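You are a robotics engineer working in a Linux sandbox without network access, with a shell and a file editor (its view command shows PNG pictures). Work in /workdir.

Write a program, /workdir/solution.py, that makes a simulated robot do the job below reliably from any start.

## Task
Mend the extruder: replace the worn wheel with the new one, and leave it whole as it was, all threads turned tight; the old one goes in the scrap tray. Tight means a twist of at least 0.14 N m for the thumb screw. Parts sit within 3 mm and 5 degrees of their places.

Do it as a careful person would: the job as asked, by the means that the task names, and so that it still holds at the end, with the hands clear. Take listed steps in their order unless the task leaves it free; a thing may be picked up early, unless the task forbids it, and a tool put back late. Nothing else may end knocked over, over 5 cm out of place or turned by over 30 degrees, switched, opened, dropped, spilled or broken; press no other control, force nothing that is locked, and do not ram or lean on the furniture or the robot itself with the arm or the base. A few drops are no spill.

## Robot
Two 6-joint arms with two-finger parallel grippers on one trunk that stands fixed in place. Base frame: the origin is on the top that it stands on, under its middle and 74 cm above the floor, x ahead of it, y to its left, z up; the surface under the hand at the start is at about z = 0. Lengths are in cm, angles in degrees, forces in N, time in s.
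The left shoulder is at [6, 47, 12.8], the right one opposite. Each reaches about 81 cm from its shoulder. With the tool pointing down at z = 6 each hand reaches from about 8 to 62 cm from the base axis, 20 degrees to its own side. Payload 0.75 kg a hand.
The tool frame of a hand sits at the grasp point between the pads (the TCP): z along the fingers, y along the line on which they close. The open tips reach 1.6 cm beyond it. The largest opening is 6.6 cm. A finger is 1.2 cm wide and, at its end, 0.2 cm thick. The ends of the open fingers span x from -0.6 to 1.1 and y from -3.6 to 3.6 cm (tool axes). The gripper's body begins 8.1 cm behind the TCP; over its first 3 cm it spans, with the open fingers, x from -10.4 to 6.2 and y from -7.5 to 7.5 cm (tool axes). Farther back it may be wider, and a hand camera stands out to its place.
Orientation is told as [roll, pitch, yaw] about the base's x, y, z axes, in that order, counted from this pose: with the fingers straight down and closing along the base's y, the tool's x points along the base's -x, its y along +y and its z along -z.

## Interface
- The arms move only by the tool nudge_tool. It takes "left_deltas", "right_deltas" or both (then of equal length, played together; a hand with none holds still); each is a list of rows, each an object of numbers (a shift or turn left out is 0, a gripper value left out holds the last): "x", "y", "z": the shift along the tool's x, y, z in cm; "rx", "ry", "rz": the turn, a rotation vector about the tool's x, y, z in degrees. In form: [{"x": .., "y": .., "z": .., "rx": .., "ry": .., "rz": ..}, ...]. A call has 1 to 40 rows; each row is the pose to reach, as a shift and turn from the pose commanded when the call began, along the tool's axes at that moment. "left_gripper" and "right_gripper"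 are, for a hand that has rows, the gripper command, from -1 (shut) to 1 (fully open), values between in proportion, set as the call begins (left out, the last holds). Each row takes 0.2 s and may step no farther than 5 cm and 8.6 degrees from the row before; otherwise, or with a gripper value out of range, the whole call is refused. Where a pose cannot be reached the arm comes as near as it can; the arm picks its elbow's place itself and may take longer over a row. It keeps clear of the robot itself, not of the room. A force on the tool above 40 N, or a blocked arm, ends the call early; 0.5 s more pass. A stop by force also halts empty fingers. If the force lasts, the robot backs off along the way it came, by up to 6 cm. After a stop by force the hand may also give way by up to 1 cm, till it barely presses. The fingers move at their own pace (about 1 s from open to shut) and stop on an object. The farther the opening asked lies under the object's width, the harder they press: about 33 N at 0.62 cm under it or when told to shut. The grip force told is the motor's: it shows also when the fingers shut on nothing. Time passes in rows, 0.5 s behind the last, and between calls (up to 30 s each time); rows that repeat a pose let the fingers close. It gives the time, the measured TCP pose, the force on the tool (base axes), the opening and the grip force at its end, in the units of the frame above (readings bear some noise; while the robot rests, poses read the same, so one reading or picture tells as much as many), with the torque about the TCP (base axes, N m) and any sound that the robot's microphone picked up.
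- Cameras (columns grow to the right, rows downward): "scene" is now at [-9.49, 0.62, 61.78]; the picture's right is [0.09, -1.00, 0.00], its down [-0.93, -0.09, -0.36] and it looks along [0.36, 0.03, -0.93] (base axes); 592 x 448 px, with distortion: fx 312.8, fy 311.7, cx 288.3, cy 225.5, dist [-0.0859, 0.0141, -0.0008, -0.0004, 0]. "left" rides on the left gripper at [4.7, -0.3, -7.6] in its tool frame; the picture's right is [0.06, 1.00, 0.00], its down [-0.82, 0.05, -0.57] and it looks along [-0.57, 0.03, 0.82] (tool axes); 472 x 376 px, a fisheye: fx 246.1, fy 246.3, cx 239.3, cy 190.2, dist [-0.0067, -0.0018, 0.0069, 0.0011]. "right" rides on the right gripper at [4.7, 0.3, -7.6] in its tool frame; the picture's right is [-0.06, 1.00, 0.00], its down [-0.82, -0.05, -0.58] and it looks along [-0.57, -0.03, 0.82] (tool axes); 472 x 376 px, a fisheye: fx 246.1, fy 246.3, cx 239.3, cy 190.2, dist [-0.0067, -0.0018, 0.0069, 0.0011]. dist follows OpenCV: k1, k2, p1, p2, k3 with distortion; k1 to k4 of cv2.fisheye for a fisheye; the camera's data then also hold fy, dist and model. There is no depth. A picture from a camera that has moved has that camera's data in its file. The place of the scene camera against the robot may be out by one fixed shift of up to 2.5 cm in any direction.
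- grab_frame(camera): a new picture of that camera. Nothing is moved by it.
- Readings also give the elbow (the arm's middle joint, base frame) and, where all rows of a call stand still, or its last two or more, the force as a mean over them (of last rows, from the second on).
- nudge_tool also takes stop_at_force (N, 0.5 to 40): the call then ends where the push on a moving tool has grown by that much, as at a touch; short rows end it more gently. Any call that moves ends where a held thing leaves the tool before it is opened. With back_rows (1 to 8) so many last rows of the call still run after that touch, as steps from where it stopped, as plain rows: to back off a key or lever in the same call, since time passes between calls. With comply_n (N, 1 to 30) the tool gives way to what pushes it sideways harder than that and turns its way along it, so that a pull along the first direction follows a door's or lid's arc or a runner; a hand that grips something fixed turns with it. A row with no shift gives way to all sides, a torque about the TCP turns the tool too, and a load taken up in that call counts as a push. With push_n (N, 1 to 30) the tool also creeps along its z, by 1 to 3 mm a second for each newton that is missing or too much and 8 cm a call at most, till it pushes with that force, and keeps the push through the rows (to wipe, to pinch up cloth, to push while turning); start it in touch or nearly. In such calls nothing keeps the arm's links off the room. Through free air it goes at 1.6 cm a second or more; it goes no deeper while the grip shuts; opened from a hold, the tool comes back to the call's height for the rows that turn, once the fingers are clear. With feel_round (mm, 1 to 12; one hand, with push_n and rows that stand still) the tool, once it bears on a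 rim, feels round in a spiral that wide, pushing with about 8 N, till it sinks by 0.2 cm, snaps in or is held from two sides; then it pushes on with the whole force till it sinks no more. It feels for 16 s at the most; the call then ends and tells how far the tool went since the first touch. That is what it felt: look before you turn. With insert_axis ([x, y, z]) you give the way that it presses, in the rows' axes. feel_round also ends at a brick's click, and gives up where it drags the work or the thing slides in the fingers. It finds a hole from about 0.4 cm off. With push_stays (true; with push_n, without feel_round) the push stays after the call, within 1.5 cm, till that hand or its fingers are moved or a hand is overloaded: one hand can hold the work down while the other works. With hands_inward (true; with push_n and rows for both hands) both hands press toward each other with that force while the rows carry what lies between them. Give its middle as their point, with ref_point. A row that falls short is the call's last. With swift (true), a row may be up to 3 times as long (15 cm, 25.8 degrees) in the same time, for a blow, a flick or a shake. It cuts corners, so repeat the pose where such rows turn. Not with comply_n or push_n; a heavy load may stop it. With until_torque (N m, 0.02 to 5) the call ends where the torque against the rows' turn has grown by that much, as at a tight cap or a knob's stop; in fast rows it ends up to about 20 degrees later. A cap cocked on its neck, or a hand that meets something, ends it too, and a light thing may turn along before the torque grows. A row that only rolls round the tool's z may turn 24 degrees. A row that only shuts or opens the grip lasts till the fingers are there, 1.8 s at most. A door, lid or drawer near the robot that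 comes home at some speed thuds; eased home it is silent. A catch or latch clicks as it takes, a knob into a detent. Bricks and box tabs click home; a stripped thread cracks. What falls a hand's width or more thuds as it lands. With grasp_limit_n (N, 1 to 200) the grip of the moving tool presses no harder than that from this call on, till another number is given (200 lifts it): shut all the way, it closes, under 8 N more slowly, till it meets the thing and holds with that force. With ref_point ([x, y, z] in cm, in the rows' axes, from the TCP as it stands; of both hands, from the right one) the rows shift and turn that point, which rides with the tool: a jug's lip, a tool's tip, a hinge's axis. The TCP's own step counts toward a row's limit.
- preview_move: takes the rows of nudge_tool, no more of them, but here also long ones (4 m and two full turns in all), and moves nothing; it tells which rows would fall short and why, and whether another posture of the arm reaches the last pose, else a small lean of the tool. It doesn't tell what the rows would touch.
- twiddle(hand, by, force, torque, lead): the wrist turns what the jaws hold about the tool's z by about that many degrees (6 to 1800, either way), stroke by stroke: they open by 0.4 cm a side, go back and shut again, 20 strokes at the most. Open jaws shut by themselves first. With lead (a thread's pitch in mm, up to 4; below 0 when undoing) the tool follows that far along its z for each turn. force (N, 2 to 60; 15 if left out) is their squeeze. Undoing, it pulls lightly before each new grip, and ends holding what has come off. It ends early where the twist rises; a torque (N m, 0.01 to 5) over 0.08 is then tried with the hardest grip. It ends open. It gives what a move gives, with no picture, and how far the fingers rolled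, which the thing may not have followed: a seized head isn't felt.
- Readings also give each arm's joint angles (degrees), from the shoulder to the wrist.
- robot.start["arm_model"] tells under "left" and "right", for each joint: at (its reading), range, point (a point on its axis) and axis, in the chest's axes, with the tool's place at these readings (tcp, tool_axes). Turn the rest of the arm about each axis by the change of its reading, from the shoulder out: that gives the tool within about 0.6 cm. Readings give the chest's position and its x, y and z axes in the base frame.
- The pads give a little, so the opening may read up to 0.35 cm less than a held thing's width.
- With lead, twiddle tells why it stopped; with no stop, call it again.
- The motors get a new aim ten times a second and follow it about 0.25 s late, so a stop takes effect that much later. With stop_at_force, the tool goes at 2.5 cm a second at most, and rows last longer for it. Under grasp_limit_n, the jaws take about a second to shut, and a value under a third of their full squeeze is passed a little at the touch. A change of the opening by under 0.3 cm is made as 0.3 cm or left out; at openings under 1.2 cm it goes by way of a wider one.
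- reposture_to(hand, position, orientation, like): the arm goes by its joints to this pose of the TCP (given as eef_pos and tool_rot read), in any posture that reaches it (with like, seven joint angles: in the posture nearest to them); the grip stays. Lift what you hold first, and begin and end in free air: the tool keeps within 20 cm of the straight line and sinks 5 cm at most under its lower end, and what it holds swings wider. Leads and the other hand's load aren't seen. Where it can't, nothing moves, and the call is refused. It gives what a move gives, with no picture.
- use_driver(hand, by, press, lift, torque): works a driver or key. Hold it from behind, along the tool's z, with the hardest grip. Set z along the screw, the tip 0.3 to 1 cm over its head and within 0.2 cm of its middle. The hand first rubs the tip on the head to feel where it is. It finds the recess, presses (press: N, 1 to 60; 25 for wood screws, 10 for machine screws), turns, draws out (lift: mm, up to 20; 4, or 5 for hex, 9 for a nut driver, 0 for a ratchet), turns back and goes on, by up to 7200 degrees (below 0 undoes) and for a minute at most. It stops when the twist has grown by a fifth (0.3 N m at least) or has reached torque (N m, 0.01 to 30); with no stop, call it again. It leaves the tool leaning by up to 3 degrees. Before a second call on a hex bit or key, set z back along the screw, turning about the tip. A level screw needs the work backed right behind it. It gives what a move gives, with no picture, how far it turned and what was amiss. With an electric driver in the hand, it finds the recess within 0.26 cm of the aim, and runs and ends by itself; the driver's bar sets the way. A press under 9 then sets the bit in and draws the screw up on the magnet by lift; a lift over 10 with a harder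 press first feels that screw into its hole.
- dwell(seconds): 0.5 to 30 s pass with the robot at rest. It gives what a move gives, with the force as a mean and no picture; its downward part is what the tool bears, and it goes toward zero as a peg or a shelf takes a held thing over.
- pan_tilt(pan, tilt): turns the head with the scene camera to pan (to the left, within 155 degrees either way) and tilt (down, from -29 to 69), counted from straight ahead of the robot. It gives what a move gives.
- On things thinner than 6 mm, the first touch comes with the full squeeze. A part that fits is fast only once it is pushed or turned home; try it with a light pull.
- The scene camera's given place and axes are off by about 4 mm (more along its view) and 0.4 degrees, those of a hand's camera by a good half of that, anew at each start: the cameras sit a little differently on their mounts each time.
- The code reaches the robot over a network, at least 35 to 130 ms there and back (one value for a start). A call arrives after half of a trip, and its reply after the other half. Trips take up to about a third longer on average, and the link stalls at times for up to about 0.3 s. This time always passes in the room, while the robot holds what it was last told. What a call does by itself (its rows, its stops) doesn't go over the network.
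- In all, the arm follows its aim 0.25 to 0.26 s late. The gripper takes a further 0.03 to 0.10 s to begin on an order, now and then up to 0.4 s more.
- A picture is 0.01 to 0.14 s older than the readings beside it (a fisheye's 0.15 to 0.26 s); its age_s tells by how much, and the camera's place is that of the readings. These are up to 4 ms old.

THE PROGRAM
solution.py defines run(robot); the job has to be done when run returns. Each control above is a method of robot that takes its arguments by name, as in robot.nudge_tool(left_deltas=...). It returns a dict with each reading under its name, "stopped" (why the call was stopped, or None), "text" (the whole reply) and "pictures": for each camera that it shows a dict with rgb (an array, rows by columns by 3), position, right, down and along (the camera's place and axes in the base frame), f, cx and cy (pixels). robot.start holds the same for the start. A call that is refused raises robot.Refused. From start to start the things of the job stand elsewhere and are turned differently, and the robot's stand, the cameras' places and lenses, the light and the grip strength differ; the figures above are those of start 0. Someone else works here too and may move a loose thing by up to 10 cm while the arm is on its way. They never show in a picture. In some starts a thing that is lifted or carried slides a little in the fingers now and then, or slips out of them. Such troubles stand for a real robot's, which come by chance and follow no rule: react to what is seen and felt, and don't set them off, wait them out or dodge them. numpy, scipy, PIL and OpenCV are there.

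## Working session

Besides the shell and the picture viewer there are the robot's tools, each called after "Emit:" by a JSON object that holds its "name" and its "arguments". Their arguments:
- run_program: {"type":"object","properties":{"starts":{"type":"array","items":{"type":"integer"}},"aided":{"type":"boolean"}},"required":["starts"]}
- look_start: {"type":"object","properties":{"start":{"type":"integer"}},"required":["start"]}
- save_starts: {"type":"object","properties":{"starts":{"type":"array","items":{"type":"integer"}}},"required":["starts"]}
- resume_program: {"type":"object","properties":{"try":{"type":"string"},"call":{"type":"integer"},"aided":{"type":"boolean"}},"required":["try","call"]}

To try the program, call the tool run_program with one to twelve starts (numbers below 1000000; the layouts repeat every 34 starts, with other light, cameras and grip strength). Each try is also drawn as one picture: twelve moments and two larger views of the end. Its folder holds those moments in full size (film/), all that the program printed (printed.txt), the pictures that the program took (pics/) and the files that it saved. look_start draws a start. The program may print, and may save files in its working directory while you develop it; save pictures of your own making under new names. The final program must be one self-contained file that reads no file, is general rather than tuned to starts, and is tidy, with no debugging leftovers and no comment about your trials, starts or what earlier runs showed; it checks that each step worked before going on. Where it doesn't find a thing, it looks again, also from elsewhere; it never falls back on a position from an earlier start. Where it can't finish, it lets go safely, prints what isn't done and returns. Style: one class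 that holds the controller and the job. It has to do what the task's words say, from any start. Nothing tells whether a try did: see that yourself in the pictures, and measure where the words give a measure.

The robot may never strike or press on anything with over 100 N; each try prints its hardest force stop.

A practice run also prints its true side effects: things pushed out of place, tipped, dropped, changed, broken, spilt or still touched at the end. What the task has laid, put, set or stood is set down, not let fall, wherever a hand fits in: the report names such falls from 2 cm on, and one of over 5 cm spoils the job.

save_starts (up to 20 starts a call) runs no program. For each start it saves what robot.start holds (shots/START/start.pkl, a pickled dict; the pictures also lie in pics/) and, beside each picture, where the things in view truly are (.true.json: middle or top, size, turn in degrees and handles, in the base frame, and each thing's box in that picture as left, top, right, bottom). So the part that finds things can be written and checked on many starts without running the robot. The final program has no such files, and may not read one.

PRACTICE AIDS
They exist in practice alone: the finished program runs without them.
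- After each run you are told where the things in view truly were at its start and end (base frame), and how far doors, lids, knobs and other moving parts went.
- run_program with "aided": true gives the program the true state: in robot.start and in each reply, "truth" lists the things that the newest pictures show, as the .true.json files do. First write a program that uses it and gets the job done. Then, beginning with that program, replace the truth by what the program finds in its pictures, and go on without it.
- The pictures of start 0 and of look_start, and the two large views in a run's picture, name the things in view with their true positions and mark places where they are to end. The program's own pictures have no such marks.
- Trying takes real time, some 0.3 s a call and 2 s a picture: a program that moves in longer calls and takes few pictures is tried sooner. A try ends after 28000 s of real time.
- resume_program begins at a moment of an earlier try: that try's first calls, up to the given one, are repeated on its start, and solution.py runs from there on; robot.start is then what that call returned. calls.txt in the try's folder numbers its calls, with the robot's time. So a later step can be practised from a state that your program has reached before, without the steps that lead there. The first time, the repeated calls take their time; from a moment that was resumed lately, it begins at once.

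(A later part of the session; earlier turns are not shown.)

```bash
cd /workdir/dev; sed -n 460,900p part_job.py
```

```text
        while queue and previews < 60:
            cost, weighed, k = heapq.heappop(queue)
            _, goals, result = options[k]
            if weighed:
                previews += 1
                if all(map(self.in_reach, goals)):
                    return result
            elif (crowding := max(self.crowding(goal, hand, *without) for goal in goals)) < 2:
                heapq.heappush(queue, (cost + 20 * crowding, True, k))
        raise RuntimeError("the hand has no way there")

    def free_place(self, part):
        """A pose for the held part on a bare piece of the top, as upright as the hand can put it."""
        options = []
        for tilt in {*part.tilts, *np.negative(part.tilts)}:
            if tilt_of(resting(part, tilt) @ inv(self.in_hand) @ DOWN) > 55:
                continue
            again = level(0, 180 * (tilt < 0)) @ hold_on_top(part, abs(tilt), PICK_LEAN)
            for yaw in range(-180, 180, 45 if part.tilt else 90):
                frame = level(0, yaw_of(self.extruder.frame) + yaw) @ resting(part, tilt)
                outline = carry(frame, np.insert(footprint(part.model[0], 1.0)[0], 2, 0.3, axis=1))
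                for x, y in np.mgrid[2:28:2, -34:6:2].reshape(2, -1).T:
                    place = pose((x, y, 0)) @ frame
                    crowding = max(3.5 - self.clearance(outline + (x, y, 0), part).min(), 0)
                    cost = abs(tilt) / 2 + abs(yaw) / 15 + np.linalg.norm((x, y) - self.extruder.frame[:2, 3]) / 2
                    options.append((cost + 20 * crowding, [place @ inv(self.in_hand)] + [place @ again] * bool(tilt), place))
        return self.choose(options, part.opening, part)

    # ------------------------------------------------------------ handling

    def close_on(self, part):
        self.play([np.eye(4)] * 2, 0)
        if not self.holds(part):
            part.lost = True
            self.grip(part.opening)
            raise RuntimeError(f"the fingers missed the {part.name}")
        self.held, self.in_hand = part, squared(part, inv(self.tool()) @ part.frame)

    def let_go(self):
        """Opens the hand, easing its push on the part as it does."""
        part, self.held = self.held, None
        part.frame = place_in(part.socket) if part.socket else self.load()
        self.steer(raised(self.aim, np.clip(self.force()[2] / 100, 0, 0.3)), opening=part.opening)

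    def draw_off(self):
        """Lifts the held part straight up out of its socket."""
        part = self.held
        for _ in range(10):
            if self.load()[2, 3] > part.socket.mouth + 0.7:
                part.last_socket, part.socket = part.socket, None
                return
            axis = place_in(part.socket, self.load()[2, 3] + 0.8)
            self.step(level(axis[:3, 3], yaw_of(self.load())) @ inv(self.in_hand))
            if self.force()[2] < -16:
                break
        self.step(raised(self.tool(), -0.3))
        self.let_go()
        raise RuntimeError(f"the {part.name} does not come off")

    def take_off(self, part):
        socket = part.socket
        goal = place_in(socket) @ hold(part)
        above = raised(goal, socket.mouth - socket.seat + 0.8)
        self.over(goal, opening=part.opening)
        self.orient(socket.host)
        self.go(raised(above, 0.6))
        self.orient(socket.host)
        self.settle(raised(goal, 1.2), 0.12)
        self.settle(goal)
        part.frame = place_in(socket)
        self.close_on(part)
        self.draw_off()

    def approach(self, part):
        """Brings the open hand high over a part on the top. Gives the hold that it is to take."""
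        if part.tilt % 180 == 0 and part is not self.bridge:
            stances = [(part.tilt, yaw) for yaw in range(0, 360, 15)]
        else:
            stances = [(part.tilt, 0), (-part.tilt if part in self.screws else part.tilt, 180)]
        options = []
        for tilt, yaw in stances:
            under = ground(part) @ level(0, yaw)
            for lean in (PICK_LEAN, 20, 0, -20) if tilt else (0, 15, -15, 30, -30):
                frame, grasp = under @ resting(part, tilt), hold_on_top(part, tilt, lean)
                options.append((abs(wrap(yaw_of(under))) / 30 + abs(lean - tilt) / 2, [frame @ grasp], (frame, tilt, grasp)))
        part.frame, part.tilt, grasp = self.choose(options, part.opening + 0.6, part)
        self.over(part.frame @ grasp, opening=part.opening + 0.6)
        if not self.sight(self.look(), part, 3):
            part.lost = True
            raise RuntimeError(f"the {part.name} is not where it was")
        return grasp

    def take_up(self, part):
        grasp = self.approach(part)
        self.go(raised(part.frame @ grasp, 4.5))
        self.follow(part, 24)
        self.settle(raised(part.frame @ grasp, 2.2), 0.15)
        self.follow(part)
        self.feel_top(part, grasp)
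        self.settle(part.frame @ grasp)
        self.follow(part, 8)
        self.settle(part.frame @ grasp, 0.1)
        self.close_on(part)
        if part.tilt % 180 == 0:
            found = self.refine(self.look(), part, (0.3, 0.3, 0, 0, 0, 2 * (part is self.bridge)), 8, ground(part))
            self.in_hand = squared(part, inv(self.tool()) @ found.frame)

    def feel_top(self, part, grasp):
        """Touches the top beside a part, or the gear's disc, which tells how far the part is from the camera."""
        self.settle(raised(part.frame @ grasp, 1.3), 0.15)
        if self.press(lambda z: raised(part.frame @ grasp, z), -2.0 - part.height) <= -2.0 - part.height:
            raise RuntimeError("the fingers do not meet the top")
        disc = GEAR[0].top * (part is self.gear)
        part.frame = raised(part.frame, tip_height(self.tool()) - disc - ground(part)[2, 3])
        self.step(part.frame @ grasp)
        self.follow(part)

    def fetch(self, part, lean=35):
        """Gets a part into the hand, leaning no more than this against its axis."""
        for _ in range(5):
            if self.held is not part:
                (self.take_off if part.socket else self.take_up)(part)
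            if tilt_of(DOWN @ self.in_hand) < lean:
                return
            self.set_down(self.free_place(part))
            if not self.study(part):
                self.locate(part)
        raise RuntimeError(f"the {part.name} does not come upright")

    def set_down(self, place):
        part, goal = self.held, place @ inv(self.in_hand)
        self.over(goal)
        self.go(raised(goal, 2.6))
        self.settle(raised(goal, 1.4), 0.2)
        if abs(self.press(lambda z: raised(goal, z), -1.3)) > 1.25:
            for item in self.things[1:]:
                item.lost = item is not part and item.socket is None and item.frame is not None
            raise RuntimeError(f"the place for the {part.name} is not bare")
        self.let_go()
        part.frame, part.tilt = place, 0

    def turn_for(self, part, socket):
        """How to turn the held part over a socket.

        The arm creeps outward when it presses. A screw goes in with the pads in line with the arm, so as not to tip in them.
        """
        options = []
        for turn in range(-180, 180, 10 if part in self.screws else 180):
            goal = place_in(socket, socket.mouth) @ level(0, turn) @ inv(self.in_hand)
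            askew = abs(wrap(yaw_of(goal) + 90 - self.bearing(goal), 180)) * (part in self.screws)
            options.append((askew + abs(wrap(yaw_of(goal) - yaw_of(socket.host.frame) - 90)) / 10, [goal], turn))
        return self.choose(options, part.opening, *self.things)

    def thread(self, part, socket):
        """Pecks the held part into a socket's mouth. Gives the way down, which yields to a push from the side."""
        turn, offset = self.turn_for(part, socket), np.zeros(2)

        def goal_at(height):
            give = GIVE * self.force() * (1, 1, 0) * (part.socket is socket)
            return pose(give) @ place_in(socket, height) @ level((*offset, 0), turn) @ inv(self.in_hand)

        self.over(goal_at(socket.mouth))
        self.watch_load(self.orient(socket.host))
        self.go(goal_at(socket.mouth + 1.6))
        part.last_socket = socket
        for offset in PECKS:
            self.settle(goal_at(socket.mouth + 0.9), 0.15, 2)
            self.watch_load(self.orient(socket.host))
            self.settle(goal_at(socket.mouth + 0.8), 0.06)
            if self.press(goal_at, socket.mouth - 0.35, 5) <= socket.mouth - 0.35:
                offset, part.socket = carry(inv(place_in(socket)), self.load()[:3, 3])[:2], socket
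                return goal_at
            self.step(goal_at(socket.mouth + 1.1))
        self.set_down(self.free_place(part))
        part.lost = True
        raise RuntimeError(f"the {part.name} does not go into its place")

    def watch_load(self, view):
        """Measures how the held part sits in the fingers; it may have slid down in them."""
        part = self.held
        if tilt_of(DOWN @ self.in_hand) > 15:
            return
        slid = self.refine(view, part, (0, 0, 0.6, 0, 0, 0), 20, model=WHEEL_IN_HAND if part is self.wheel else None)
        if 0.32 < part.frame[2, 3] - slid.frame[2, 3] < 1.3 and slid.share > 0.35:
            part.frame = slid.frame
        if part is not self.wheel:
            spread = (0.1, 0.15, 0.15, 2, 1, 1) if part is self.bridge else (0, 0.15, 0.12, 0, 0, 0)
            part.frame = self.refine(view, part, spread, 8).frame
        self.in_hand = squared(part, inv(self.tool()) @ part.frame)

    def mesh(self, goal_at):
        """Turns the gear a little under a light push till its teeth drop between the pinion's."""
        floor = self.gear.home.seat + 0.3
        for _ in range(8):
            if self.press(goal_at, floor) <= floor:
                return
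            self.steer(self.aim @ self.in_hand @ level(0, 2.5) @ inv(self.in_hand))
            self.in_hand = self.in_hand @ level(0, -2.5)

    def put(self, part, socket):
        """Takes a part from where it is and lets it down in a socket."""
        self.fetch(part)
        goal_at = self.thread(part, socket)
        if part is self.gear:
            self.mesh(goal_at)
        if self.press(goal_at, socket.seat - 0.3, 12) > socket.seat + 0.3:
            raise RuntimeError(f"the {part.name} does not go down to its seat")
        self.let_go()
        part.tilt = part.turned = 0

    # ------------------------------------------------------------ thumb screws

    def reach_screw(self, screw):
        goal = place_in(screw.home, SCREW_GRIP) @ level(0, 90) @ DOWN
        self.over(goal, opening=screw.opening)
        self.orient(self.extruder)
        self.go(raised(goal, 2.0))
        self.settle(raised(goal, 0.5), 0.15)
        self.orient(self.extruder)
        self.settle(goal, 0.06)
        return goal[:3, 3]

    def stay_above(self, height):
        """Lifts the hand if it has sunk so far that its fingertips could catch on the bridge."""
        for _ in range(3):
            if self.tool()[2, 3] < height - 0.2:
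                self.step(raised(self.tool(), height - self.tool()[2, 3]))

    def pinch(self, screw, centre, wrist, about=0.0):
        """Rolls the open hand to a wrist angle and shuts it on the screw's head."""
        self.stay_above(centre[2])
        self.roll(wrist - self.wrist())
        self.settle(level(centre, yaw_of(self.tool())) @ DOWN @ pose((-about, 0, 0)), 0.08, 4)
        self.stay_above(centre[2])
        self.play([np.eye(4)] * 2, 0)
        if not self.holds(screw):
            screw.lost = self.width() < screw.width
            self.grip(screw.opening)
            raise RuntimeError(f"the fingers missed the head of the {screw.name}")

    def undo(self, screw):
        centre = self.reach_screw(screw)
        for k in range(6):
            self.pinch(screw, centre + 0.05 * k * UP, WRIST)
            self.roll(-2 * WRIST, -0.07)
            self.grip(screw.opening)
        screw.turned = 0
        self.stay_above(centre[2] + 0.2)
        self.roll(-self.wrist())

    def turn_in(self, screw, centre):
        """One stroke of the wrist, bit by bit. Gives False as soon as the screw resists."""
        self.pinch(screw, centre, -WRIST)
        free = True
        while free and self.wrist() < WRIST - 20:
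            self.roll(32, 0.01)
            screw.turned += 32
            free = self.now["right_torque"][2] < 0.13 and np.linalg.norm(self.force()[:2]) < 14
        self.grip(screw.opening)
        return free

    def nip(self, screw, centre):
        """Turns a seated screw on till the pads slip on its head. Gives the twist."""
        self.pinch(screw, centre, -25, 0.15)
        twists = []
        while len(twists) < 12 and np.linalg.norm(self.force()[:2]) < 20:
            self.roll(4, about=0.15)
            twists.append(self.now["right_torque"][2])
        self.grip(screw.opening)
        return np.convolve(twists + [0, 0, 0], np.ones(3) / 3, "valid").max()

    # ------------------------------------------------------------ the job

    def find_extruder(self):
        """Finds the extruder from the head, then from the hand; the hand's finding sets the frame."""
        self.rise(34)
        self.park_left()
        self.park()
        self.calibrate()
        self.head_shift, self.error = np.zeros(3), np.zeros(6)
        for pan in (0, -25, 25):
            view = self.look_from_head(pan)
            rough = spot(view, WHOLE[:3])
            if rough.score > 0.2:
                break
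        else:
            raise RuntimeError("the extruder is not to be seen")
        for _ in range(2):
            start = inv(view.camera) @ rough.frame
            rough.frame = view.camera @ fit(view, WHOLE, start, start, (1, 1, 1, 0, 0, 4), 6).frame
        yaw = yaw_of(rough.frame)
        self.go(level((*rough.frame[:2, 3], 19), yaw + 90) @ DOWN, 4.6)
        view = self.look()
        near = spot(view, WHOLE[:3], np.linalg.norm(GRID - rough.frame[:2, 3], axis=2) < 8)
        if near.score < 0.1:
            raise RuntimeError("the hand does not see the extruder")
        found = SimpleNamespace(frame=inv(view.camera) @ level(near.frame[:3, 3], yaw + wrap(yaw_of(near.frame) - yaw, 180)))
        for _ in range(3):
            found = fit(view, WHOLE, found.frame, found.frame, (1, 1, 1, 4, 4, 4), 12)
        if found.share < 0.6:
            raise RuntimeError("the extruder's outline is not clear")
        seen = view.camera @ found.frame

        def upright(x):
            return level((*(seen[:2, 3] + x), 0), yaw)

        def errors(x):
            return np.linalg.solve(self.jacobian(), gap(upright(x) @ inv(seen) @ self.read(), self.read()))

        slopes = np.stack([errors(e) - errors(np.zeros(2)) for e in np.eye(2)], 1)
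        best = np.linalg.lstsq(slopes, -errors(np.zeros(2)), rcond=None)[0]
        self.extruder.frame, self.error = upright(best), errors(best)
        self.head_shift = self.extruder.frame[:3, 3] - rough.frame[:3, 3]
        for part in (self.bridge, self.gear, self.worn, *self.screws):
            part.socket, part.frame = part.home, place_in(part.home)

    def survey(self):
        """Maps the loose things and all else that stands on the top."""
        self.park()
        view = self.look_from_head()
        self.room = np.full(GRID.shape[:2], np.inf)
        for item in (self.tray, self.block):
            if not self.sight(view, item):
                self.locate(item)
        strange = (from_above(view, view.maps["green"], 0) < 0.3) & (self.in_sight(view, 1.5) > 0.5)
        strange = cv2.morphologyEx(np.uint8(strange), cv2.MORPH_OPEN, np.ones((13, 13)))
        self.room = cv2.distanceTransform(1 - strange, cv2.DIST_L2, 5) * CELL
        if not self.sight(view, self.wheel):
            self.locate(self.wheel)

    def take_out(self, screw):
        if screw.turned and screw.socket:
            self.undo(screw)
        if screw.socket or self.held is screw:
            self.put(screw, screw.stand)

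    def set_aside(self, part):
        if part.socket or self.held is part:
            self.fetch(part)
            self.set_down(self.free_place(part))

    def tray_place(self):
        """A pose for the held worn wheel on the tray's floor; the hand goes over it to see that the tray is there."""
        options = []
        for x, y in np.mgrid[-1:2, -1:2].reshape(2, -1).T * (1.2, 2.2):
            for yaw, lean in np.mgrid[-45:46:45, 0:46:15].reshape(2, -1).T:
                turned = level(carry(self.tray.frame, (x, y, 0)), yaw) @ hold(self.worn, -lean) @ self.in_hand
                place = raised(turned, 0.4 - lowest(self.worn, turned))
                options.append((np.hypot(x, y) / 2 + abs(yaw) / 20 + lean / 4, [place @ inv(self.in_hand)], place))
        place = self.choose(options, self.worn.opening, self.tray, self.worn)
        self.over(place @ inv(self.in_hand))
        found = self.refine(self.look(), self.tray, (1, 1, 0, 0, 0, 4), 24)
        if found.share < 0.4 or found.count < 40:
            self.tray.lost = True
            raise RuntimeError("the tray is not where it was")
        place, self.tray.frame = found.frame @ inv(self.tray.frame) @ place, found.frame
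        return place

    def scrap(self):
        if not self.scrapped:
            self.fetch(self.worn, 181)
            self.rise()
            self.set_down(self.tray_place())
            self.rise(9)
            if not self.in_tray():
                self.worn.lost = True
                raise RuntimeError("the worn wheel is not seen in the tray")

    def tighten(self, screw):
        if screw.socket is not screw.home:
            self.put(screw, screw.home)
        centre = self.reach_screw(screw)
        while screw.turned < 2600:
            height = max(0.25 - screw.turned / 6000, 0)
            if not self.turn_in(screw, centre + height * UP) and self.nip(screw, centre) > 0.22:
                break
        if not 900 < screw.turned < 2600:
            self.undo(screw)
            self.take_off(screw)
            raise RuntimeError(f"the {screw.name} does not take its thread")

    def recover(self):
        """Gets the hand up and its bearings back, and finds what has been lost."""
        part = self.held
        if part and not self.holds(part):
            part.frame, part.lost, self.held = None, True, None
        if not self.held:
            self.grip(self.width() + 0.8)
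        elif part.socket:
            self.draw_off()
        self.rise()
        if self.room is not None:
            self.over(self.extruder.frame @ hold(self.bridge))
            self.orient(self.extruder)
        for item in self.things:
            if item.lost:
                self.locate(item)
            elif item.socket:
                item.frame = place_in(item.socket)

    def withdraw(self):
        """Sets down what the hand still holds and takes it away."""
        if self.held:
            self.set_down(self.free_place(self.held))
        self.park()

    def attempt(self, name, action, *arguments):
        for tries in range(6):
            try:
                if tries:
                    self.recover()
                action(*arguments)
                return True
            except (RuntimeError, self.robot.Refused) as trouble:
                print(f"{name}: {trouble}")
        return False

    def mend(self):
        steps = [("find the extruder", self.find_extruder), ("look over the top", self.survey),
                 *((f"take out the {screw.name}", self.take_out, screw) for screw in self.screws),
                 *((f"take off the {part.name}", self.set_aside, part) for part in (self.bridge, self.gear)),
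                 ("put the worn wheel in the tray", self.scrap),
                 *((f"fit the {part.name}", self.put, part, part.home)
                   for part in (self.wheel, self.gear, self.bridge, *self.screws)),
                 *((f"tighten the {screw.name}", self.tighten, screw) for screw in self.screws)]
        while steps and self.attempt(*steps[0]):
            steps.pop(0)
        self.attempt("take the hand away", self.withdraw)
        print("Not done: " + ", ".join(step[0] for step in steps) if steps else "The extruder is mended.")


def run(robot):
    Mender(robot).mend()
```

```bash
cd /workdir/dev; cat part_vision.py part_find.py; cat wrap.py usewrap.sh build.py
```

```text
"""Mends the extruder: the worn wheel goes to the scrap tray and the new one onto the shaft.

Lengths are in cm and angles in degrees. Poses are 4 x 4 matrices. The joint readings are some
degrees off the truth, so the hand's pose is taken from the extruder's outline in its camera.
"""
import heapq
from types import SimpleNamespace

import cv2
import numpy as np
from scipy.optimize import lsq_linear
from scipy.spatial.transform import Rotation

# ---------------------------------------------------------------- poses

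UP = np.array([0.0, 0.0, 1.0])
DOWN = np.diag([-1.0, 1.0, -1.0, 1.0])


def pose(position=(0, 0, 0), turn=(0, 0, 0)):
    """A pose from a position and a rotation vector."""
    out = np.eye(4)
    out[:3, :3] = Rotation.from_rotvec(turn, degrees=True).as_matrix()
    out[:3, 3] = position
    return out


def level(position, yaw=0.0):
    return pose(position, (0, 0, yaw))


def inv(frame):
    return np.linalg.inv(frame)


def carry(frame, points):
    return np.asarray(points, float) @ frame[:3, :3].T + frame[:3, 3]


def turn_of(frame):
    return Rotation.from_matrix(frame[:3, :3]).as_rotvec(degrees=True)


def yaw_of(frame):
    return np.degrees(np.arctan2(-frame[0, 1], frame[1, 1]))


def tilt_of(frame):
    return np.degrees(np.arccos(np.clip(frame[2, 2], -1, 1)))


def wrap(angle, period=360.0):
    return (angle + period / 2) % period - period / 2


def gap(goal, frame):
    """Shift and turn, in the base's axes, that take a frame to the goal."""
    return np.r_[goal[:3, 3] - frame[:3, 3], turn_of(goal @ inv(frame))]


def moved(frame, change):
    """The frame shifted and turned about its own origin, in the base's axes."""
    out = pose(turn=change[3:]) @ frame
    out[:3, 3] = frame[:3, 3] + change[:3]
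    return out


def raised(frame, height):
    return pose((0, 0, height)) @ frame


def line(change, roll, pace):
    """Poses that lead evenly to a change of pose, rolling about z by the given angle."""
    lean = turn_of(change @ level(0, -roll))
    n = int(max(np.linalg.norm(change[:3, 3]) / pace, np.hypot(np.linalg.norm(lean), roll) / 8)) + 1
    return [pose(change[:3, 3] * s, lean * s) @ level(0, roll * s) for s in np.arange(1, n + 1) / n]


# ---------------------------------------------------------------- shapes

def prism(x, y, half_x, half_y, radius, foot, top, stuff=None):
    """An upright solid with rounded corners. Its outline is looked for if it has a stuff."""
    return SimpleNamespace(x=x, y=y, half_x=half_x, half_y=half_y, radius=radius,
                           foot=foot, top=top, stuff=stuff, edges=None)


def rod(x, y, radius, foot, top, stuff=None):
    return prism(x, y, radius, radius, radius, foot, top, stuff)


def hole(x, y, radius, height):
    return rod(x, y, radius, height, height, "dark")


def finger_corners(width, reach):
    """The outline of a finger's end in the tool frame: outer back, tip, tip, inner back."""
    front, rear = np.array([0.935, width / 2, 1.57]), np.array([-0.11, width / 2, 1.57])
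    return np.array([front + reach * np.array([0.148, 0.63, -1]), front,
                     rear, rear + reach * np.array([-0.371, 0.107, -1])])


def finger_model(width):
    lines = []
    for mirror in ((1, 1, 1), (1, -1, 1)):
        corners = finger_corners(width, 1.5) * mirror
        for a, b, outward in zip(corners, corners[1:], np.array([(1, 0, 1), (0, -1, 0), (0, -1, 0)]) * mirror):
            points = a + (b - a) * np.linspace(0.15, 0.85, 9)[:, None]
            lines.append((points, np.tile(b - a, (9, 1)), np.tile(outward, (9, 1))))
    return [SimpleNamespace(edges=[np.vstack(c) for c in zip(*lines)], stuff="dark", foot=0, top=0)]


def footprint(solid, step=0.2):
    """Points round a solid's ground plan, and their normals."""
    points, normals = [], []
    inner = np.array([solid.half_x, solid.half_y]) - solid.radius
    for k, (corner, side) in enumerate(zip(((1, 1), (-1, 1), (-1, -1), (1, -1)),
                                           np.array([(0, 1), (-1, 0), (0, -1), (1, 0)]))):
        n = max(4, int(solid.radius * np.pi / 2 / step))
        angle = (k + (np.arange(n) + 0.5) / n) * np.pi / 2
        arc = np.c_[np.cos(angle), np.sin(angle)]
        length = 2 * inner[k % 2]
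        n = int(length / step)
        along = (np.arange(n)[:, None] + 0.5) / max(n, 1) * length * (-side[1], side[0])
        points += [corner * inner + solid.radius * arc, corner * inner + solid.radius * side + along]
        normals += [arc, np.tile(side, (n, 1))]
    return np.vstack(points) + (solid.x, solid.y), np.vstack(normals)


def rims(solid):
    plan = footprint(solid)[0]
    return np.vstack([np.insert(plan, 2, height, axis=1) for height in (solid.foot, solid.top)])


def contour(solid, eye):
    """Points on a solid's outline as seen from the eye, with tangents and outward directions."""
    if solid.edges:
        return solid.edges
    plan, normal = (np.insert(part, 2, 0, axis=1) for part in footprint(solid))
    facing = ((eye - plan) * normal).sum(1) > 0
    lines = []
    for height, way in ((solid.foot, -1), (solid.top, 1)):
        rim = facing != ((eye[2] - height) * way > 0)
        lines.append((plan[rim] + height * UP, np.cross(UP, normal[rim]), normal[rim] + way * UP))
    for k in np.flatnonzero(facing != np.roll(facing, 1)):
        for height in np.arange(solid.foot + 0.25, solid.top - 0.2, 0.2):
            lines.append((plan[k] + height * UP, UP, normal[k]))
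    return [np.vstack(column) for column in zip(*lines)]


def plan_distance(solid, x, y):
    """How far points lie outside a solid's ground plan."""
    dx = np.abs(x - solid.x) - solid.half_x + solid.radius
    dy = np.abs(y - solid.y) - solid.half_y + solid.radius
    return np.hypot(np.maximum(dx, 0), np.maximum(dy, 0)) - solid.radius


def hidden(points, eye, solids, margin=0.05):
    """Which points have one of the solids between them and the eye."""
    out = np.zeros(len(points), bool)
    ray = eye - points
    rise = np.where(np.abs(ray[:, 2]) < 1e-6, 1e-6, ray[:, 2])
    for solid in solids:
        if solid.top > solid.foot:
            a, b = (solid.foot - points[:, 2]) / rise, (solid.top - points[:, 2]) / rise
            near, far = np.maximum(np.minimum(a, b), 0.006), np.minimum(np.maximum(a, b), 1)
            t = near[:, None] + (far - near)[:, None] * np.linspace(0, 1, 9)
            distance = plan_distance(solid, points[:, :1] + ray[:, :1] * t, points[:, 1:2] + ray[:, 1:2] * t)
            out |= (far > near) & (distance.min(1) < margin)
    return out


# ---------------------------------------------------------------- pictures

def ramp(value, low, high):
    return np.clip((value - low) / (high - low), 0, 1)


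def develop(picture):
    """A picture's camera pose, its colours balanced on the green top, and a map for each stuff."""
    camera = pose(picture["position"])
    axes = np.c_[picture["right"], picture["down"], picture["along"]]
    camera[:3, :3] = Rotation.from_matrix(axes).as_matrix()
    rgb = np.asarray(picture["rgb"], np.float32)
    r, g, b = cv2.split(cv2.blur(rgb, (5, 5)))
    green = (g > 1.04 * np.maximum(r, b)) & (g < 1.6 * np.minimum(r, b)) & (g > 60)
    if green.sum() > 500:
        rgb = rgb * np.float32([118, 140, 113] / np.array([np.median(c[green]) for c in (r, g, b)]))
    r, g, b = cv2.split(cv2.GaussianBlur(rgb, (0, 0), 0.6) + 6)
    u, v, light = np.log(r / g), np.log(b / g), np.maximum(np.maximum(r, g), b)
    lit = ramp(light, 35, 50)
    maps = dict(
        green=ramp(-u, 0.05, 0.11) * ramp(-v, 0.06, 0.13) * ramp(v, -0.5, -0.4) * lit,
        yellow=ramp(-v, 0.45, 0.7) * ramp(-u, -0.45, -0.32) * ramp(u, -0.1, 0.0) * lit,
        wood=ramp(u, -0.03, 0.08) * ramp(-u, -0.55, -0.42) * ramp(v, -0.8, -0.55) * ramp(-v, 0.05, 0.15) * lit,
        pine=ramp(u, -0.05, 0.02) * ramp(-u, -0.45, -0.35) * ramp(v, -0.7, -0.55) * ramp(-v, 0.04, 0.12) * lit,
        purple=ramp(v, 0.12, 0.35) * ramp(u, -0.02, 0.1) * ramp(v - u, -0.05, 0.05) * ramp(light, 28, 42),
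        red=ramp(u, 0.45, 0.8) * ramp(u - v, 0.3, 0.5) * ramp(v, -0.6, -0.4) * lit,
        brass=ramp(-v, 0.35, 0.6) * ramp(-u - v, -0.1, 0.1) * ramp(light, 25, 40),
        white=ramp(-np.hypot(u, v), -0.22, -0.1) * ramp(light, 110, 160),
        dull=ramp(u, -0.1, -0.03) * ramp(-u, -0.8, -0.6) * ramp(-light, -190, -150),
        steel=ramp(u + v / 2, -0.19, -0.11) * ramp(v - u, -0.33, -0.23) * ramp(-v, -0.25, -0.15),
        dark=-np.log(r + g + b) / 0.7)
    return SimpleNamespace(lens=picture, camera=camera, rgb=rgb, blind=np.zeros(rgb.shape[:2], np.float32),
                           maps={name: np.float32(image) for name, image in maps.items()})


def project(view, points):
    """Pixels of points that are given in the camera's frame."""
    lens, k = view.lens, view.lens["dist"]
    x, y, z = np.atleast_2d(points).T
    if lens["model"] == "fisheye":
        r = np.hypot(x, y) + 1e-9
        a = np.arctan2(r, z)
        scale = a * (1 + k[0] * a**2 + k[1] * a**4 + k[2] * a**6 + k[3] * a**8) / r
        x, y = x * scale, y * scale
    else:
        x, y = x / np.maximum(z, 1e-3), y / np.maximum(z, 1e-3)
        s = np.minimum(x * x + y * y, 2.5)
        scale = 1 + k[0] * s + k[1] * s**2 + k[4] * s**3
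        x, y = (x * scale + 2 * k[2] * x * y + k[3] * (s + 2 * x * x),
                y * scale + 2 * k[3] * x * y + k[2] * (s + 2 * y * y))
    return np.c_[lens["f"] * x + lens["cx"], lens["fy"] * y + lens["cy"]]


def sample(image, pixels, outside=0):
    pixels = np.asarray(pixels, np.float32)
    return cv2.remap(image, pixels[..., 0], pixels[..., 1], cv2.INTER_LINEAR, borderValue=outside)


def mask_fingers(view, mount, width):
    """Marks the part of a hand camera's picture that the fingers fill."""
    height, breadth = view.blind.shape
    for mirror in ((1, 1, 1), (1, -1, 1)):
        corners = finger_corners(width - 0.1, 5.5) * mirror
        outline = project(view, carry(inv(mount), corners))
        border = 0 if outline[0, 0] < outline[1, 0] else breadth
        polygon = np.vstack([(border, outline[0, 1] - 4), outline, (outline[3, 0], height), (border, height)])
        cv2.fillPoly(view.blind, [np.int32(polygon.round())], 1)
    view.blind = cv2.dilate(view.blind, np.ones((5, 5)))


def silhouette(view, model, frame, others=()):
    """The visible outline of a model at a pose in the camera's frame."""
    eye = inv(frame)[:3, 3]
    rows = []
    for solid in model:
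        if solid.stuff:
            points, tangent, outward = contour(solid, eye)
            keep = ~hidden(points, eye, [other for other in model if other is not solid])
            for other, place in others:
                change = inv(place) @ frame
                keep &= ~hidden(carry(change, points), carry(change, eye), other, 0.12)
            rows.append((points[keep], tangent[keep], outward[keep], np.full(keep.sum(), solid.stuff)))
    points, tangent, outward, stuffs = (np.concatenate(column) for column in zip(*rows))
    pixel = project(view, carry(frame, points))
    along = project(view, carry(frame, points + 0.01 * tangent)) - pixel
    away = project(view, carry(frame, points + 0.01 * outward)) - pixel
    normal = np.c_[along[:, 1], -along[:, 0]] / (np.linalg.norm(along, axis=1)[:, None] + 1e-9)
    normal *= np.sign((away * normal).sum(1))[:, None]
    keep = (pixel > 4).all(1) & (pixel < np.array(view.blind.shape[::-1]) - 5).all(1)
    keep[keep] = view.blind[tuple(pixel[keep].astype(int).T[::-1])] == 0
    return points[keep], pixel[keep], normal[keep], stuffs[keep]


def find_edges(view, pixel, normal, stuffs, reach):
    """How far along each normal the stuff ends, and whether that edge is clear."""
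    steps = np.arange(-reach - 3.5, reach + 3.6, 0.5)
    across = pixel[:, None] + normal[:, None] * steps[:, None]
    inside = np.zeros(across.shape[:2], np.float32)
    for name in set(stuffs):
        inside[stuffs == name] = sample(view.maps[name], across[stuffs == name])
    drop = cv2.filter2D(inside, -1, np.float32([[1] * 5 + [0] * 3 + [-1] * 5]) / 5)
    slope = np.linalg.norm(np.gradient(sample(view.rgb, across), axis=1), axis=2)
    score = drop * (1 + 0.3 * np.minimum(slope / 15, 1)) * (1 - 0.3 * (steps / (reach + 1)) ** 2)
    score[(np.abs(steps) > reach) | (sample(view.blind, across) > 0)] = -1
    best = score.argmax(1)
    offset, fine = steps[best], np.arange(-3, 3.1, 0.5)
    for _ in range(2):
        colour = sample(view.rgb, pixel[:, None] + normal[:, None] * (offset[:, None] + fine)[..., None])
        contrast = colour[:, :3].mean(1) - colour[:, -3:].mean(1)
        weight = np.maximum(-np.einsum("nkc,nc->nk", np.diff(colour, axis=1), contrast), 0) ** 2
        offset = offset + (weight * (fine[1:] - 0.25)).sum(1) / (weight.sum(1) + 1e-9)
    clear = (drop[np.arange(len(best)), best] > 0.45) & (score.max(1) > 0)
    return offset, clear & (np.linalg.norm(contrast, axis=1) > 14)


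def best_shift(view, pixel, normal, stuffs, reach):
    """The shift in the picture that lays an outline best on its stuffs."""
    grid = np.mgrid[-reach:reach + 1:2, -reach:reach + 1:2].reshape(2, -1).T
    total = np.zeros(len(grid))
    for name in set(stuffs):
        image = cv2.GaussianBlur(view.maps[name], (0, 0), 1.5)
        at, out = grid[:, None] + pixel[stuffs == name], 3 * normal[stuffs == name]
        total += (np.clip(sample(image, at - out) - sample(image, at + out), -1, 1)
                  * (1 - sample(view.blind, at + out, 1))).sum(1)
    return grid[total.argmax()]


def fit(view, model, frame, pivot, spread, search=0, others=()):
    """Lays a model's outline on the picture, moving it about the pivot within a prior spread.

    All poses are in the camera's frame. Gives the pose and the share and number of points that fit.
    """
    spread = np.maximum(spread, 1e-5)

    def place(x):
        return pivot @ pose(x[:3], x[3:]) @ inv(pivot) @ frame

    x = np.zeros(6)
    for reach in ([search] if search > 8 else []) + [8, 5, 3, 2, 2][0 if search else 1:]:
        points, pixel, normal, stuffs = silhouette(view, model, place(x), others)
        if len(points) < 8:
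            return SimpleNamespace(frame=frame, share=0.0, count=0)
        if reach > 8:
            offset, clear = normal @ best_shift(view, pixel, normal, stuffs, reach), True
        else:
            offset, clear = find_edges(view, pixel, normal, stuffs, reach)
        slopes = 1e3 * np.stack([((project(view, carry(place(x + 1e-3 * e), points)) - pixel) * normal).sum(1)
                                 for e in np.eye(6)], 1)
        step = np.zeros(6)
        for scale in (1.0, 0.6, 0.35, 0.25):
            miss = (offset - slopes @ step) / max(scale * reach, 0.5)
            weight = clear / (1 + miss**2) ** 2 / np.clip(reach / 2, 1, 4) ** 2
            step = np.linalg.solve(slopes.T @ (slopes * weight[:, None]) + np.diag(spread**-2),
                                   slopes.T @ (weight * offset) - x / spread**2)
        x = x + step
    close = clear & (np.abs(offset - slopes @ step) < 1)
    return SimpleNamespace(frame=place(x), share=close.mean(), count=int(close.sum()))
from part_vision import *

CELL = 0.2
GRID = np.stack(np.meshgrid(np.arange(-14, 46, CELL), np.arange(-42, 36, CELL), indexing="ij"), -1)


def from_above(view, image, height):
    """A map of a picture as it lies on a level plane of the base frame."""
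    points = carry(inv(view.camera), np.insert(GRID, 2, height, axis=2).reshape(-1, 3))
    return sample(image * (1 - view.blind), project(view, points).reshape(GRID.shape))


def band_mean(plan, solid, yaw, inner, outer):
    """For each place, the mean of a plan over a band round a solid that stands there."""
    n = int((np.hypot(solid.half_x, solid.half_y) + outer) / CELL) + 1
    x, y = np.mgrid[-n:n + 1, -n:n + 1] * CELL
    c, s = np.cos(np.radians(yaw)), np.sin(np.radians(yaw))
    distance = plan_distance(solid, c * x + s * y, c * y - s * x)
    kernel = np.float32((distance > inner) & (distance <= outer))
    return cv2.filter2D(plan, -1, kernel / kernel.sum(), borderType=cv2.BORDER_REPLICATE)


def spot(view, faces, allowed=1.0, floor="green"):
    """Where on the green top, or on another floor, some solids' stuffs show best: their pose and a score from 0 to 1."""
    plans = [from_above(view, view.maps[s.stuff], max(s.top - 0.6, s.foot)) for s in faces]
    bare = from_above(view, view.maps[floor], 0)
    best = SimpleNamespace(frame=None, score=0.0)
    for yaw in [0] if faces[0].radius == faces[0].half_y else range(-90, 90, 5):
        score = allowed * np.maximum(band_mean(bare, faces[0], yaw, 0.6, 2.0), 0) ** 0.5
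        for solid, plan in zip(faces, plans):
            rim = 0.5 + 0.06 * solid.half_y
            contrast = band_mean(plan, solid, yaw, -9, 0) - 2.5 * band_mean(plan, solid, yaw, rim, rim + 0.7)
            score = score * np.maximum(contrast, 0) ** (1 / len(faces))
        if score.max() > best.score:
            best = SimpleNamespace(frame=level((*GRID.reshape(-1, 2)[score.argmax()], 0), yaw), score=score.max())
    return best


def match(view, model, frame):
    """How like a model's filled outline its stuff looks near a pose, from 0 to 1, and that pose put right."""
    local, body = inv(view.camera) @ frame, (model[0].foot + model[0].top) / 2
    stencil = np.zeros_like(view.blind)
    for solid in model:
        outline = cv2.convexHull(np.int32(16 * project(view, carry(local, rims(solid)))))
        if solid.top > solid.foot:
            cv2.fillConvexPoly(stencil, outline, 1, shift=4)
        elif inv(local)[2, 3] > solid.top >= model[0].top and (solid.stuff == "dark" or tilt_of(frame) > 30):
            cv2.fillConvexPoly(stencil, outline, 0, shift=4)
    stencil = cv2.GaussianBlur(0.4 * stencil + 0.6 * cv2.erode(stencil, None), (0, 0), 1)
    middle, *beside = project(view, carry(inv(view.camera), carry(frame, body * UP) + np.eye(3, 3, -1)))
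    size = 2 * int((body + 0.6) * np.linalg.norm(beside[0] - middle)) + 2
    image = cv2.getRectSubPix(view.maps[model[0].stuff] * (1 - view.blind), (size + 60, size + 60), middle)
    likeness = cv2.matchTemplate(image, cv2.getRectSubPix(stencil, (size, size), middle), cv2.TM_CCORR_NORMED)
    _, best, _, at = cv2.minMaxLoc(likeness)
    shift = np.linalg.solve((beside - middle).T, np.array(at) - 30)
    return best, pose((*shift, 0)) @ frame
"""dev wrapper: logs everything"""
import sys,time,pickle,functools,traceback,warnings,json
import numpy as np
np.set_printoptions(precision=2,suppress=True,linewidth=200)
def instrument(M):
    class Dev(M.Mender):
        def call(s,name,**k):
            o=super().call(name,**k)
            s.log.append(dict(name=name,args=k,cmd=s.aim.copy(),error=s.error.copy(),mount=s.mount,extruder=s.extruder.frame,in_hand=s.in_hand,held=s.held and s.held.name,out={a:b for a,b in o.items() if a!='pictures'}))
            if name=='grab_frame':
                s.log[-1].update(pic=dict(o['pictures'][k['camera']]),tool=s.tool(),room=s.room if k['camera']=='scene' else None,head_shift=s.head_shift,frames={t.name:(t.frame,t.tilt) for t in s.things})
            if 'truth' in o and name=='grab_frame': s.tr=o['truth']
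            ex=[t for t in o['text'].split('\n') if t and not t.startswith(('left_','left joints','chest','head','right_','t:','stops so far','right joints','taken'))]
            if ex and name!='grab_frame': s.p('TEXT',ex)
            return o
        def p(s,*a):
            with open('detail.txt','a') as f: print('%4d %5.0f'%(len(s.log),s.now['t']),*a,file=f)
        def local(s,T): return np.r_[(M.inv(s.extruder.frame)@T)[:3,3]] if s.extruder.frame is not None else T[:3,3]
        def truth(s,item):
            name={'gear':'reduction gear','bridge':'extruder bridge','tray':'scrap tray','left screw':'thumb screw','right screw':'thumb screw'}.get(item.name,item.name)
            c=[t for t in getattr(s,'tr',[]) if t['name']==name and 'centre' in t]
            if not c: return ()
            if len(c)>1 and item.frame is None: return ('TRUE',*[(np.array(t['centre'])-(12,-6,0),t['yaw'],t['tilt']) for t in c])
            t=min(c,key=lambda t:np.linalg.norm(np.array(t['centre'])-(12,-6,0)-s.local(item.frame))) if len(c)>1 else c[0]
            return 'TRUE',np.array(t['centre'])-(12,-6,t['size'][2]/2*(t['tilt']<10)),t['yaw'],t['tilt']
        def step(s,goal):
            super().step(goal)
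            if s.verbose: s.p('  step',s.local(s.load() if s.held else s.tool()),'miss',M.gap(goal,s.tool())[:3],'F',s.force())
        def press(s,*a,**k):
            s.verbose=True
            try: r=super().press(*a,**k); s.p('press -> %.2f'%r,'floor %.2f'%a[1]); return r
            finally: s.verbose=False
        def draw_off(s):
            s.verbose=True
            try: return super().draw_off()
            finally: s.verbose=False
        def orient(s,host):
            s.quiet=True
            try: v=super().orient(host)
            except RuntimeError: s.p('orient failed %.2f %d'%(M.last.share,M.last.count)); raise
            finally: s.quiet=False
            loc=lambda T:(M.inv(host.frame)@T)[:3,3]
            s.p('orient',host.name,loc(s.tool()),'err',s.error,'fit %.2f %d'%(M.last.share,M.last.count),*( ('load',loc(s.load()))+s.truth(s.held) if s.held else ()),*(('bridge',)+s.truth(s.bridge) if s.held in s.screws and host is s.extruder else ())); return v
        def refine(s,view,part,*a,**k):
            r=super().refine(view,part,*a,**k); h=M.inv(s.tool())@r.frame
            if not s.quiet: s.p('refine',part.name,s.local(r.frame),'%.1f'%M.yaw_of(M.inv(s.extruder.frame)@r.frame@M.inv(M.resting(part,part.tilt))),'%.2f %d'%(r.share,r.count),'in hand',h[:3,3],'was',(M.inv(s.tool())@part.frame)[:3,3],*s.truth(part))
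            return r
        def sight(s,view,item,*a):
            r=super().sight(view,item,*a); s.p('sight',item.name,'%.2f'%M.lastspot.score,s.local(M.lastspot.frame) if M.lastspot.frame is not None else None,*s.truth(item)); return r
        def study(s,part):
            r=super().study(part); s.p('study',part.name,r,part.tilt,s.local(part.frame),*s.truth(part)); return r
        def locate(s,item):
            s.p('locate',item.name); super().locate(item); s.p('located',item.name,item.tilt,None if item.frame is None else s.local(item.frame),'socket' if item.socket else '')
        def in_tray(s):
            r=super().in_tray(); s.p('in tray',r,'%.2f'%M.lastspot.score); return r
        def choose(s,options,opening,*w):
            t=time.process_time(); r=super().choose(options,opening,*w); o=[o for o in options if o[2] is r][0]; g=o[1][0]
            s.p('choose',g[:3,3],'yaw %.0f'%M.yaw_of(g),'axis',g[:3,2],'cost %.1f'%o[0],'crowd %.1f'%s.crowding(g,M.hand_points(opening),*w),'strain %.1f'%s.strain(g),'%d options %.1f s'%(len(options),time.process_time()-t)); return r
        def in_reach(s,g):
            r=super().in_reach(g); s.log.append(dict(name='preview',out={})); return r
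        def turn_in(s,*a,**k):
            n=len(s.log); r=super().turn_in(*a,**k); L=[l['out'] for l in s.log[n:] if l['out']['right_grasp_force']>5]
            s.p('stroke',r,a[0].turned,s.local(s.tool()),'T',[o['right_torque'][2] for o in L],'F',[int(np.hypot(*o['right_contact_force'][:2])) for o in L],'w',L[-1]['right_gripper_width']); return r
        def nip(s,*a):
            n=len(s.log); r=super().nip(*a); L=[l['out'] for l in s.log[n:] if l['out']['right_grasp_force']>5]
            s.p('nip %.2f'%r,[o['right_torque'][2] for o in L],'F',[int(np.hypot(*o['right_contact_force'][:2])) for o in L],s.local(s.tool())); return r
        def close_on(s,part):
            a=s.tool()[:3,3]
            try: super().close_on(part)
            finally: s.p('close',part.name,s.width(),s.now['right_grasp_force'],'moved',s.tool()[:3,3]-a,'F',s.force())
        def let_go(s):
            n=s.held; super().let_go(); s.p('let go',n.name,s.local(n.frame))
        def find_extruder(s):
            super().find_extruder(); s.p('extruder',s.extruder.frame[:3,3],M.yaw_of(s.extruder.frame),'err',s.error,'shift',s.head_shift,'spot %.2f fit %.2f %d'%(M.lastspot.score,M.last.share,M.last.count),'left',s.now['left_eef_pos'])
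        def attempt(s,name,action,*a):
            s.p('=====',name); s.stage=name
            pickle.dump({k:v for k,v in s.__dict__.items() if k not in('robot','log','attempt')}|{'now':{k:v for k,v in s.now.items() if k!='pictures'}},open('state_%s.pkl'%name.replace(' ','_'),'wb'))
            def guarded(*a):
                try: action(*a)
                except (RuntimeError,s.robot.Refused) as e: s.p('TROUBLE',e); raise
            return super().attempt(name,guarded,*a)
    fit,spot=M.fit,M.spot
    def f(*a,**k): M.last=fit(*a,**k); return M.last
    def g(*a,**k): M.lastspot=spot(*a,**k); return M.lastspot
    M.fit,M.spot=f,g
    Dev.verbose=False; Dev.quiet=False
    return Dev
def play(M,robot,state=None,extra=None):
    Dev=instrument(M)
    if extra: Dev=extra(M,Dev)
    if state:
        d=Dev.__new__(Dev); d.__dict__.update(pickle.load(open(state,'rb'))); d.robot=robot
        first=state.split('state_')[-1][:-4].replace('_',' '); old=d.attempt; go=[False]
        def attempt(name,*a):
            go[0]|=name==first
            return old(name,*a) if go[0] else True
        d.attempt=attempt
    else: d=Dev(robot)
    d.log=[]
    try: d.mend()
    finally: pickle.dump(d.log,open('log.pkl','wb'))

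def drops(plans):
    """plans: list of lists of (stage, nth long move, fraction); each try claims one"""
    import os
    def extra(M,Dev):
        os.makedirs('/tmp/claims',exist_ok=True)
        for k in range(1000):
            try: os.close(os.open('/tmp/claims/%d'%k,os.O_CREAT|os.O_EXCL)); break
            except FileExistsError: pass
        plan=list(plans[k%len(plans)]); print('PLAN',plan)
        class Drop(Dev):
            def play(s,path,opening=None):
                if s.held and s.held.socket is None and np.linalg.norm(path[-1][:2,3])>5:
                    for e in plan:
                        if e[0] in s.stage:
                            plan.remove(e); n=max(1,int(round(len(path)*e[1])))
                            super().play(path[:n]); part,s.held=s.held,None
                            s.p('DROP',part.name,s.local(s.load()))
                            super().play([np.eye(4)],part.width+0.8); super().play([np.eye(4)]*2,0); s.held=part
                            raise RuntimeError('injected slip')
                return super().play(path,opening)
        return Drop
    return extra
#!/bin/bash
# snapshot the parts so that edits during a run do not matter
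d=/workdir/dev/snap/$(date +%H%M%S); mkdir -p $d; python3 /workdir/dev/build.py $d/job.py; cp /workdir/dev/wrap.py $d/
cat > /workdir/solution.py <<F
import sys; sys.path.insert(0,'$d')
import job, wrap
def run(robot): wrap.play(job,robot$1)
F
cat /workdir/solution.py
import re,sys
out=open('/workdir/dev/part_vision.py').read().rstrip()+'\n'
for n in ('part_find','part_job'):
    t=open(f'/workdir/dev/{n}.py').read()
    t=re.sub(r'^from part_\w+ import \*\n+','',t)
    out+='\n\n'+t.rstrip()+'\n'
open(sys.argv[1] if len(sys.argv)>1 else '/workdir/solution.py','w').write(out)
```

```bash
cd /workdir; ls runs | grep 038; cat /tmp/stats.py; cat /tmp/pecks.py; python3 /tmp/stats.py 038
```

```text
038_start13
038_start14
038_start15
038_start17
038_start18
038_start2
038_start4
038_start5
import re,glob,sys,pickle,numpy as np
for f in sorted(glob.glob('runs/%s_start*/detail.txt'%sys.argv[1])):
    L=pickle.load(open(f.replace('detail.txt','log.pkl'),'rb'))
    F=np.array([np.linalg.norm(l['out'].get('right_contact_force',[0,0,0])) for l in L])
    lines=open(f).read().split('\n')
    marks=[(int(l.split()[0]),l.split('=====')[1].strip(),i) for i,l in enumerate(lines) if '=====' in l]+[(len(L),'',len(lines))]
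    row=[]
    for (a,n,i),(b,_,j) in zip(marks,marks[1:]):
        seg=lines[i:j]
        pecks=0
        for l in seg:
            m=re.search(r'press -> (\S+) floor (8.85|9.15|1.45)',l)
            if m and float(m.group(1))>float(m.group(2))+1e-3: pecks+=1
        tr=sum('TROUBLE' in l for l in seg)
        if b>a and not n.startswith(('find','look','take the hand')): row.append('%s %d%s%s'%(''.join(w[0] for w in n.split() if w!='the'),F[a:b].max(),'p'*pecks,'!'*tr))
    nips=[l.split('nip ')[1].split()[0] for l in lines if ' nip ' in l]
    print(f.split('/')[1],' | '.join(row),nips)
import re,glob,sys,numpy as np
np.set_printoptions(precision=2,suppress=True,linewidth=200)
from collections import defaultdict
R=defaultdict(list)
for f in sorted(glob.glob('runs/%s_start*/detail.txt'%sys.argv[1])):
    stage='';last=None;done=False;zf=None
    for l in open(f):
        if '=====' in l: stage=l.split('=====')[1].strip(); last=None; done=False
        m=re.search(r'orient (\w+).*?load \[(.*?)\] TRUE \[(.*?)\] (\S+) (\S+)',l)
        if m and not done:
            a,b=(np.array(x.split(),float) for x in m.group(2,3))
            if m.group(1)=='screw': b=b-(6,-18,0)
            last=(b-a,float(m.group(5))); zf=None
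        m=re.search(r'refine.*in hand \[(.*?)\] was \[(.*?)\]',l)
        if m and not done and zf is None and last:
            a,b=(np.array(x.split(),float) for x in m.group(1,2)); zf=(a-b)[2]
        m=re.search(r'press -> (\S+) floor (8.85|9.15|1.45)',l)
        if m and not done and last:
            done=True; R[stage].append((f.split('/')[1],*last[0],last[1],zf or 0,float(m.group(1))<=float(m.group(2))+1e-3))
for s,rows in R.items():
    if 'out' in s: continue
    print(s)
    print('  '+' | '.join('%s %+.2f %+.2f z%+.2f%s'%(r[0][1:3]+r[0][9:],r[1],r[2],r[5],'' if r[6] else ' MISS') for r in rows))
    A=np.array([r[1:6] for r in rows]); print('  mean',A.mean(0),'sd',A.std(0))
038_start13 tors 16 | tols 20 | tob 11 | tog 17 | pwwit 11 | fnw 17 | fg 15 | fb 20 | frs 19 | fls 16 | trs 10 | tls 11 ['0.29', '0.30']
038_start14 tors 13pp | tols 24 | tob 15 | tog 11 | pwwit 9 | fnw 15 | fg 16 | fb 20 | frs 20pp! | fls 13 | trs 7 | tls 8 ['0.27', '0.30']
038_start15 tors 20ppppp | tols 21pp | tob 20 | tog 15 | pwwit 8 | fnw 15 | fg 30 | fb 16 | frs 17 | fls 14 | trs 8 | tls 13 ['0.28', '0.31']
038_start17 tors 13 | tols 20p | tob 15 | tog 24 | pwwit 9 | fnw 17 | fg 15 | fb 21p | frs 15p | fls 37!!!!!! []
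038_start18 tors 7!!!!!! []
038_start2 tors 20 | tols 8!!!!!! []
038_start4 tors 23 | tols 7! | tob 15 | tog 40! | pwwit 9 | fnw 14 | fg 17 | fb 16 | frs 19 | fls 24! | trs 10 | tls 16 ['0.30', '0.04', '0.30']
038_start5 tors 20 | tols 17p | tob 14 | tog 12 | pwwit 7 | fnw 16 | fg 21 | fb 16 | frs 16 | fls 20!!!!!! []
```

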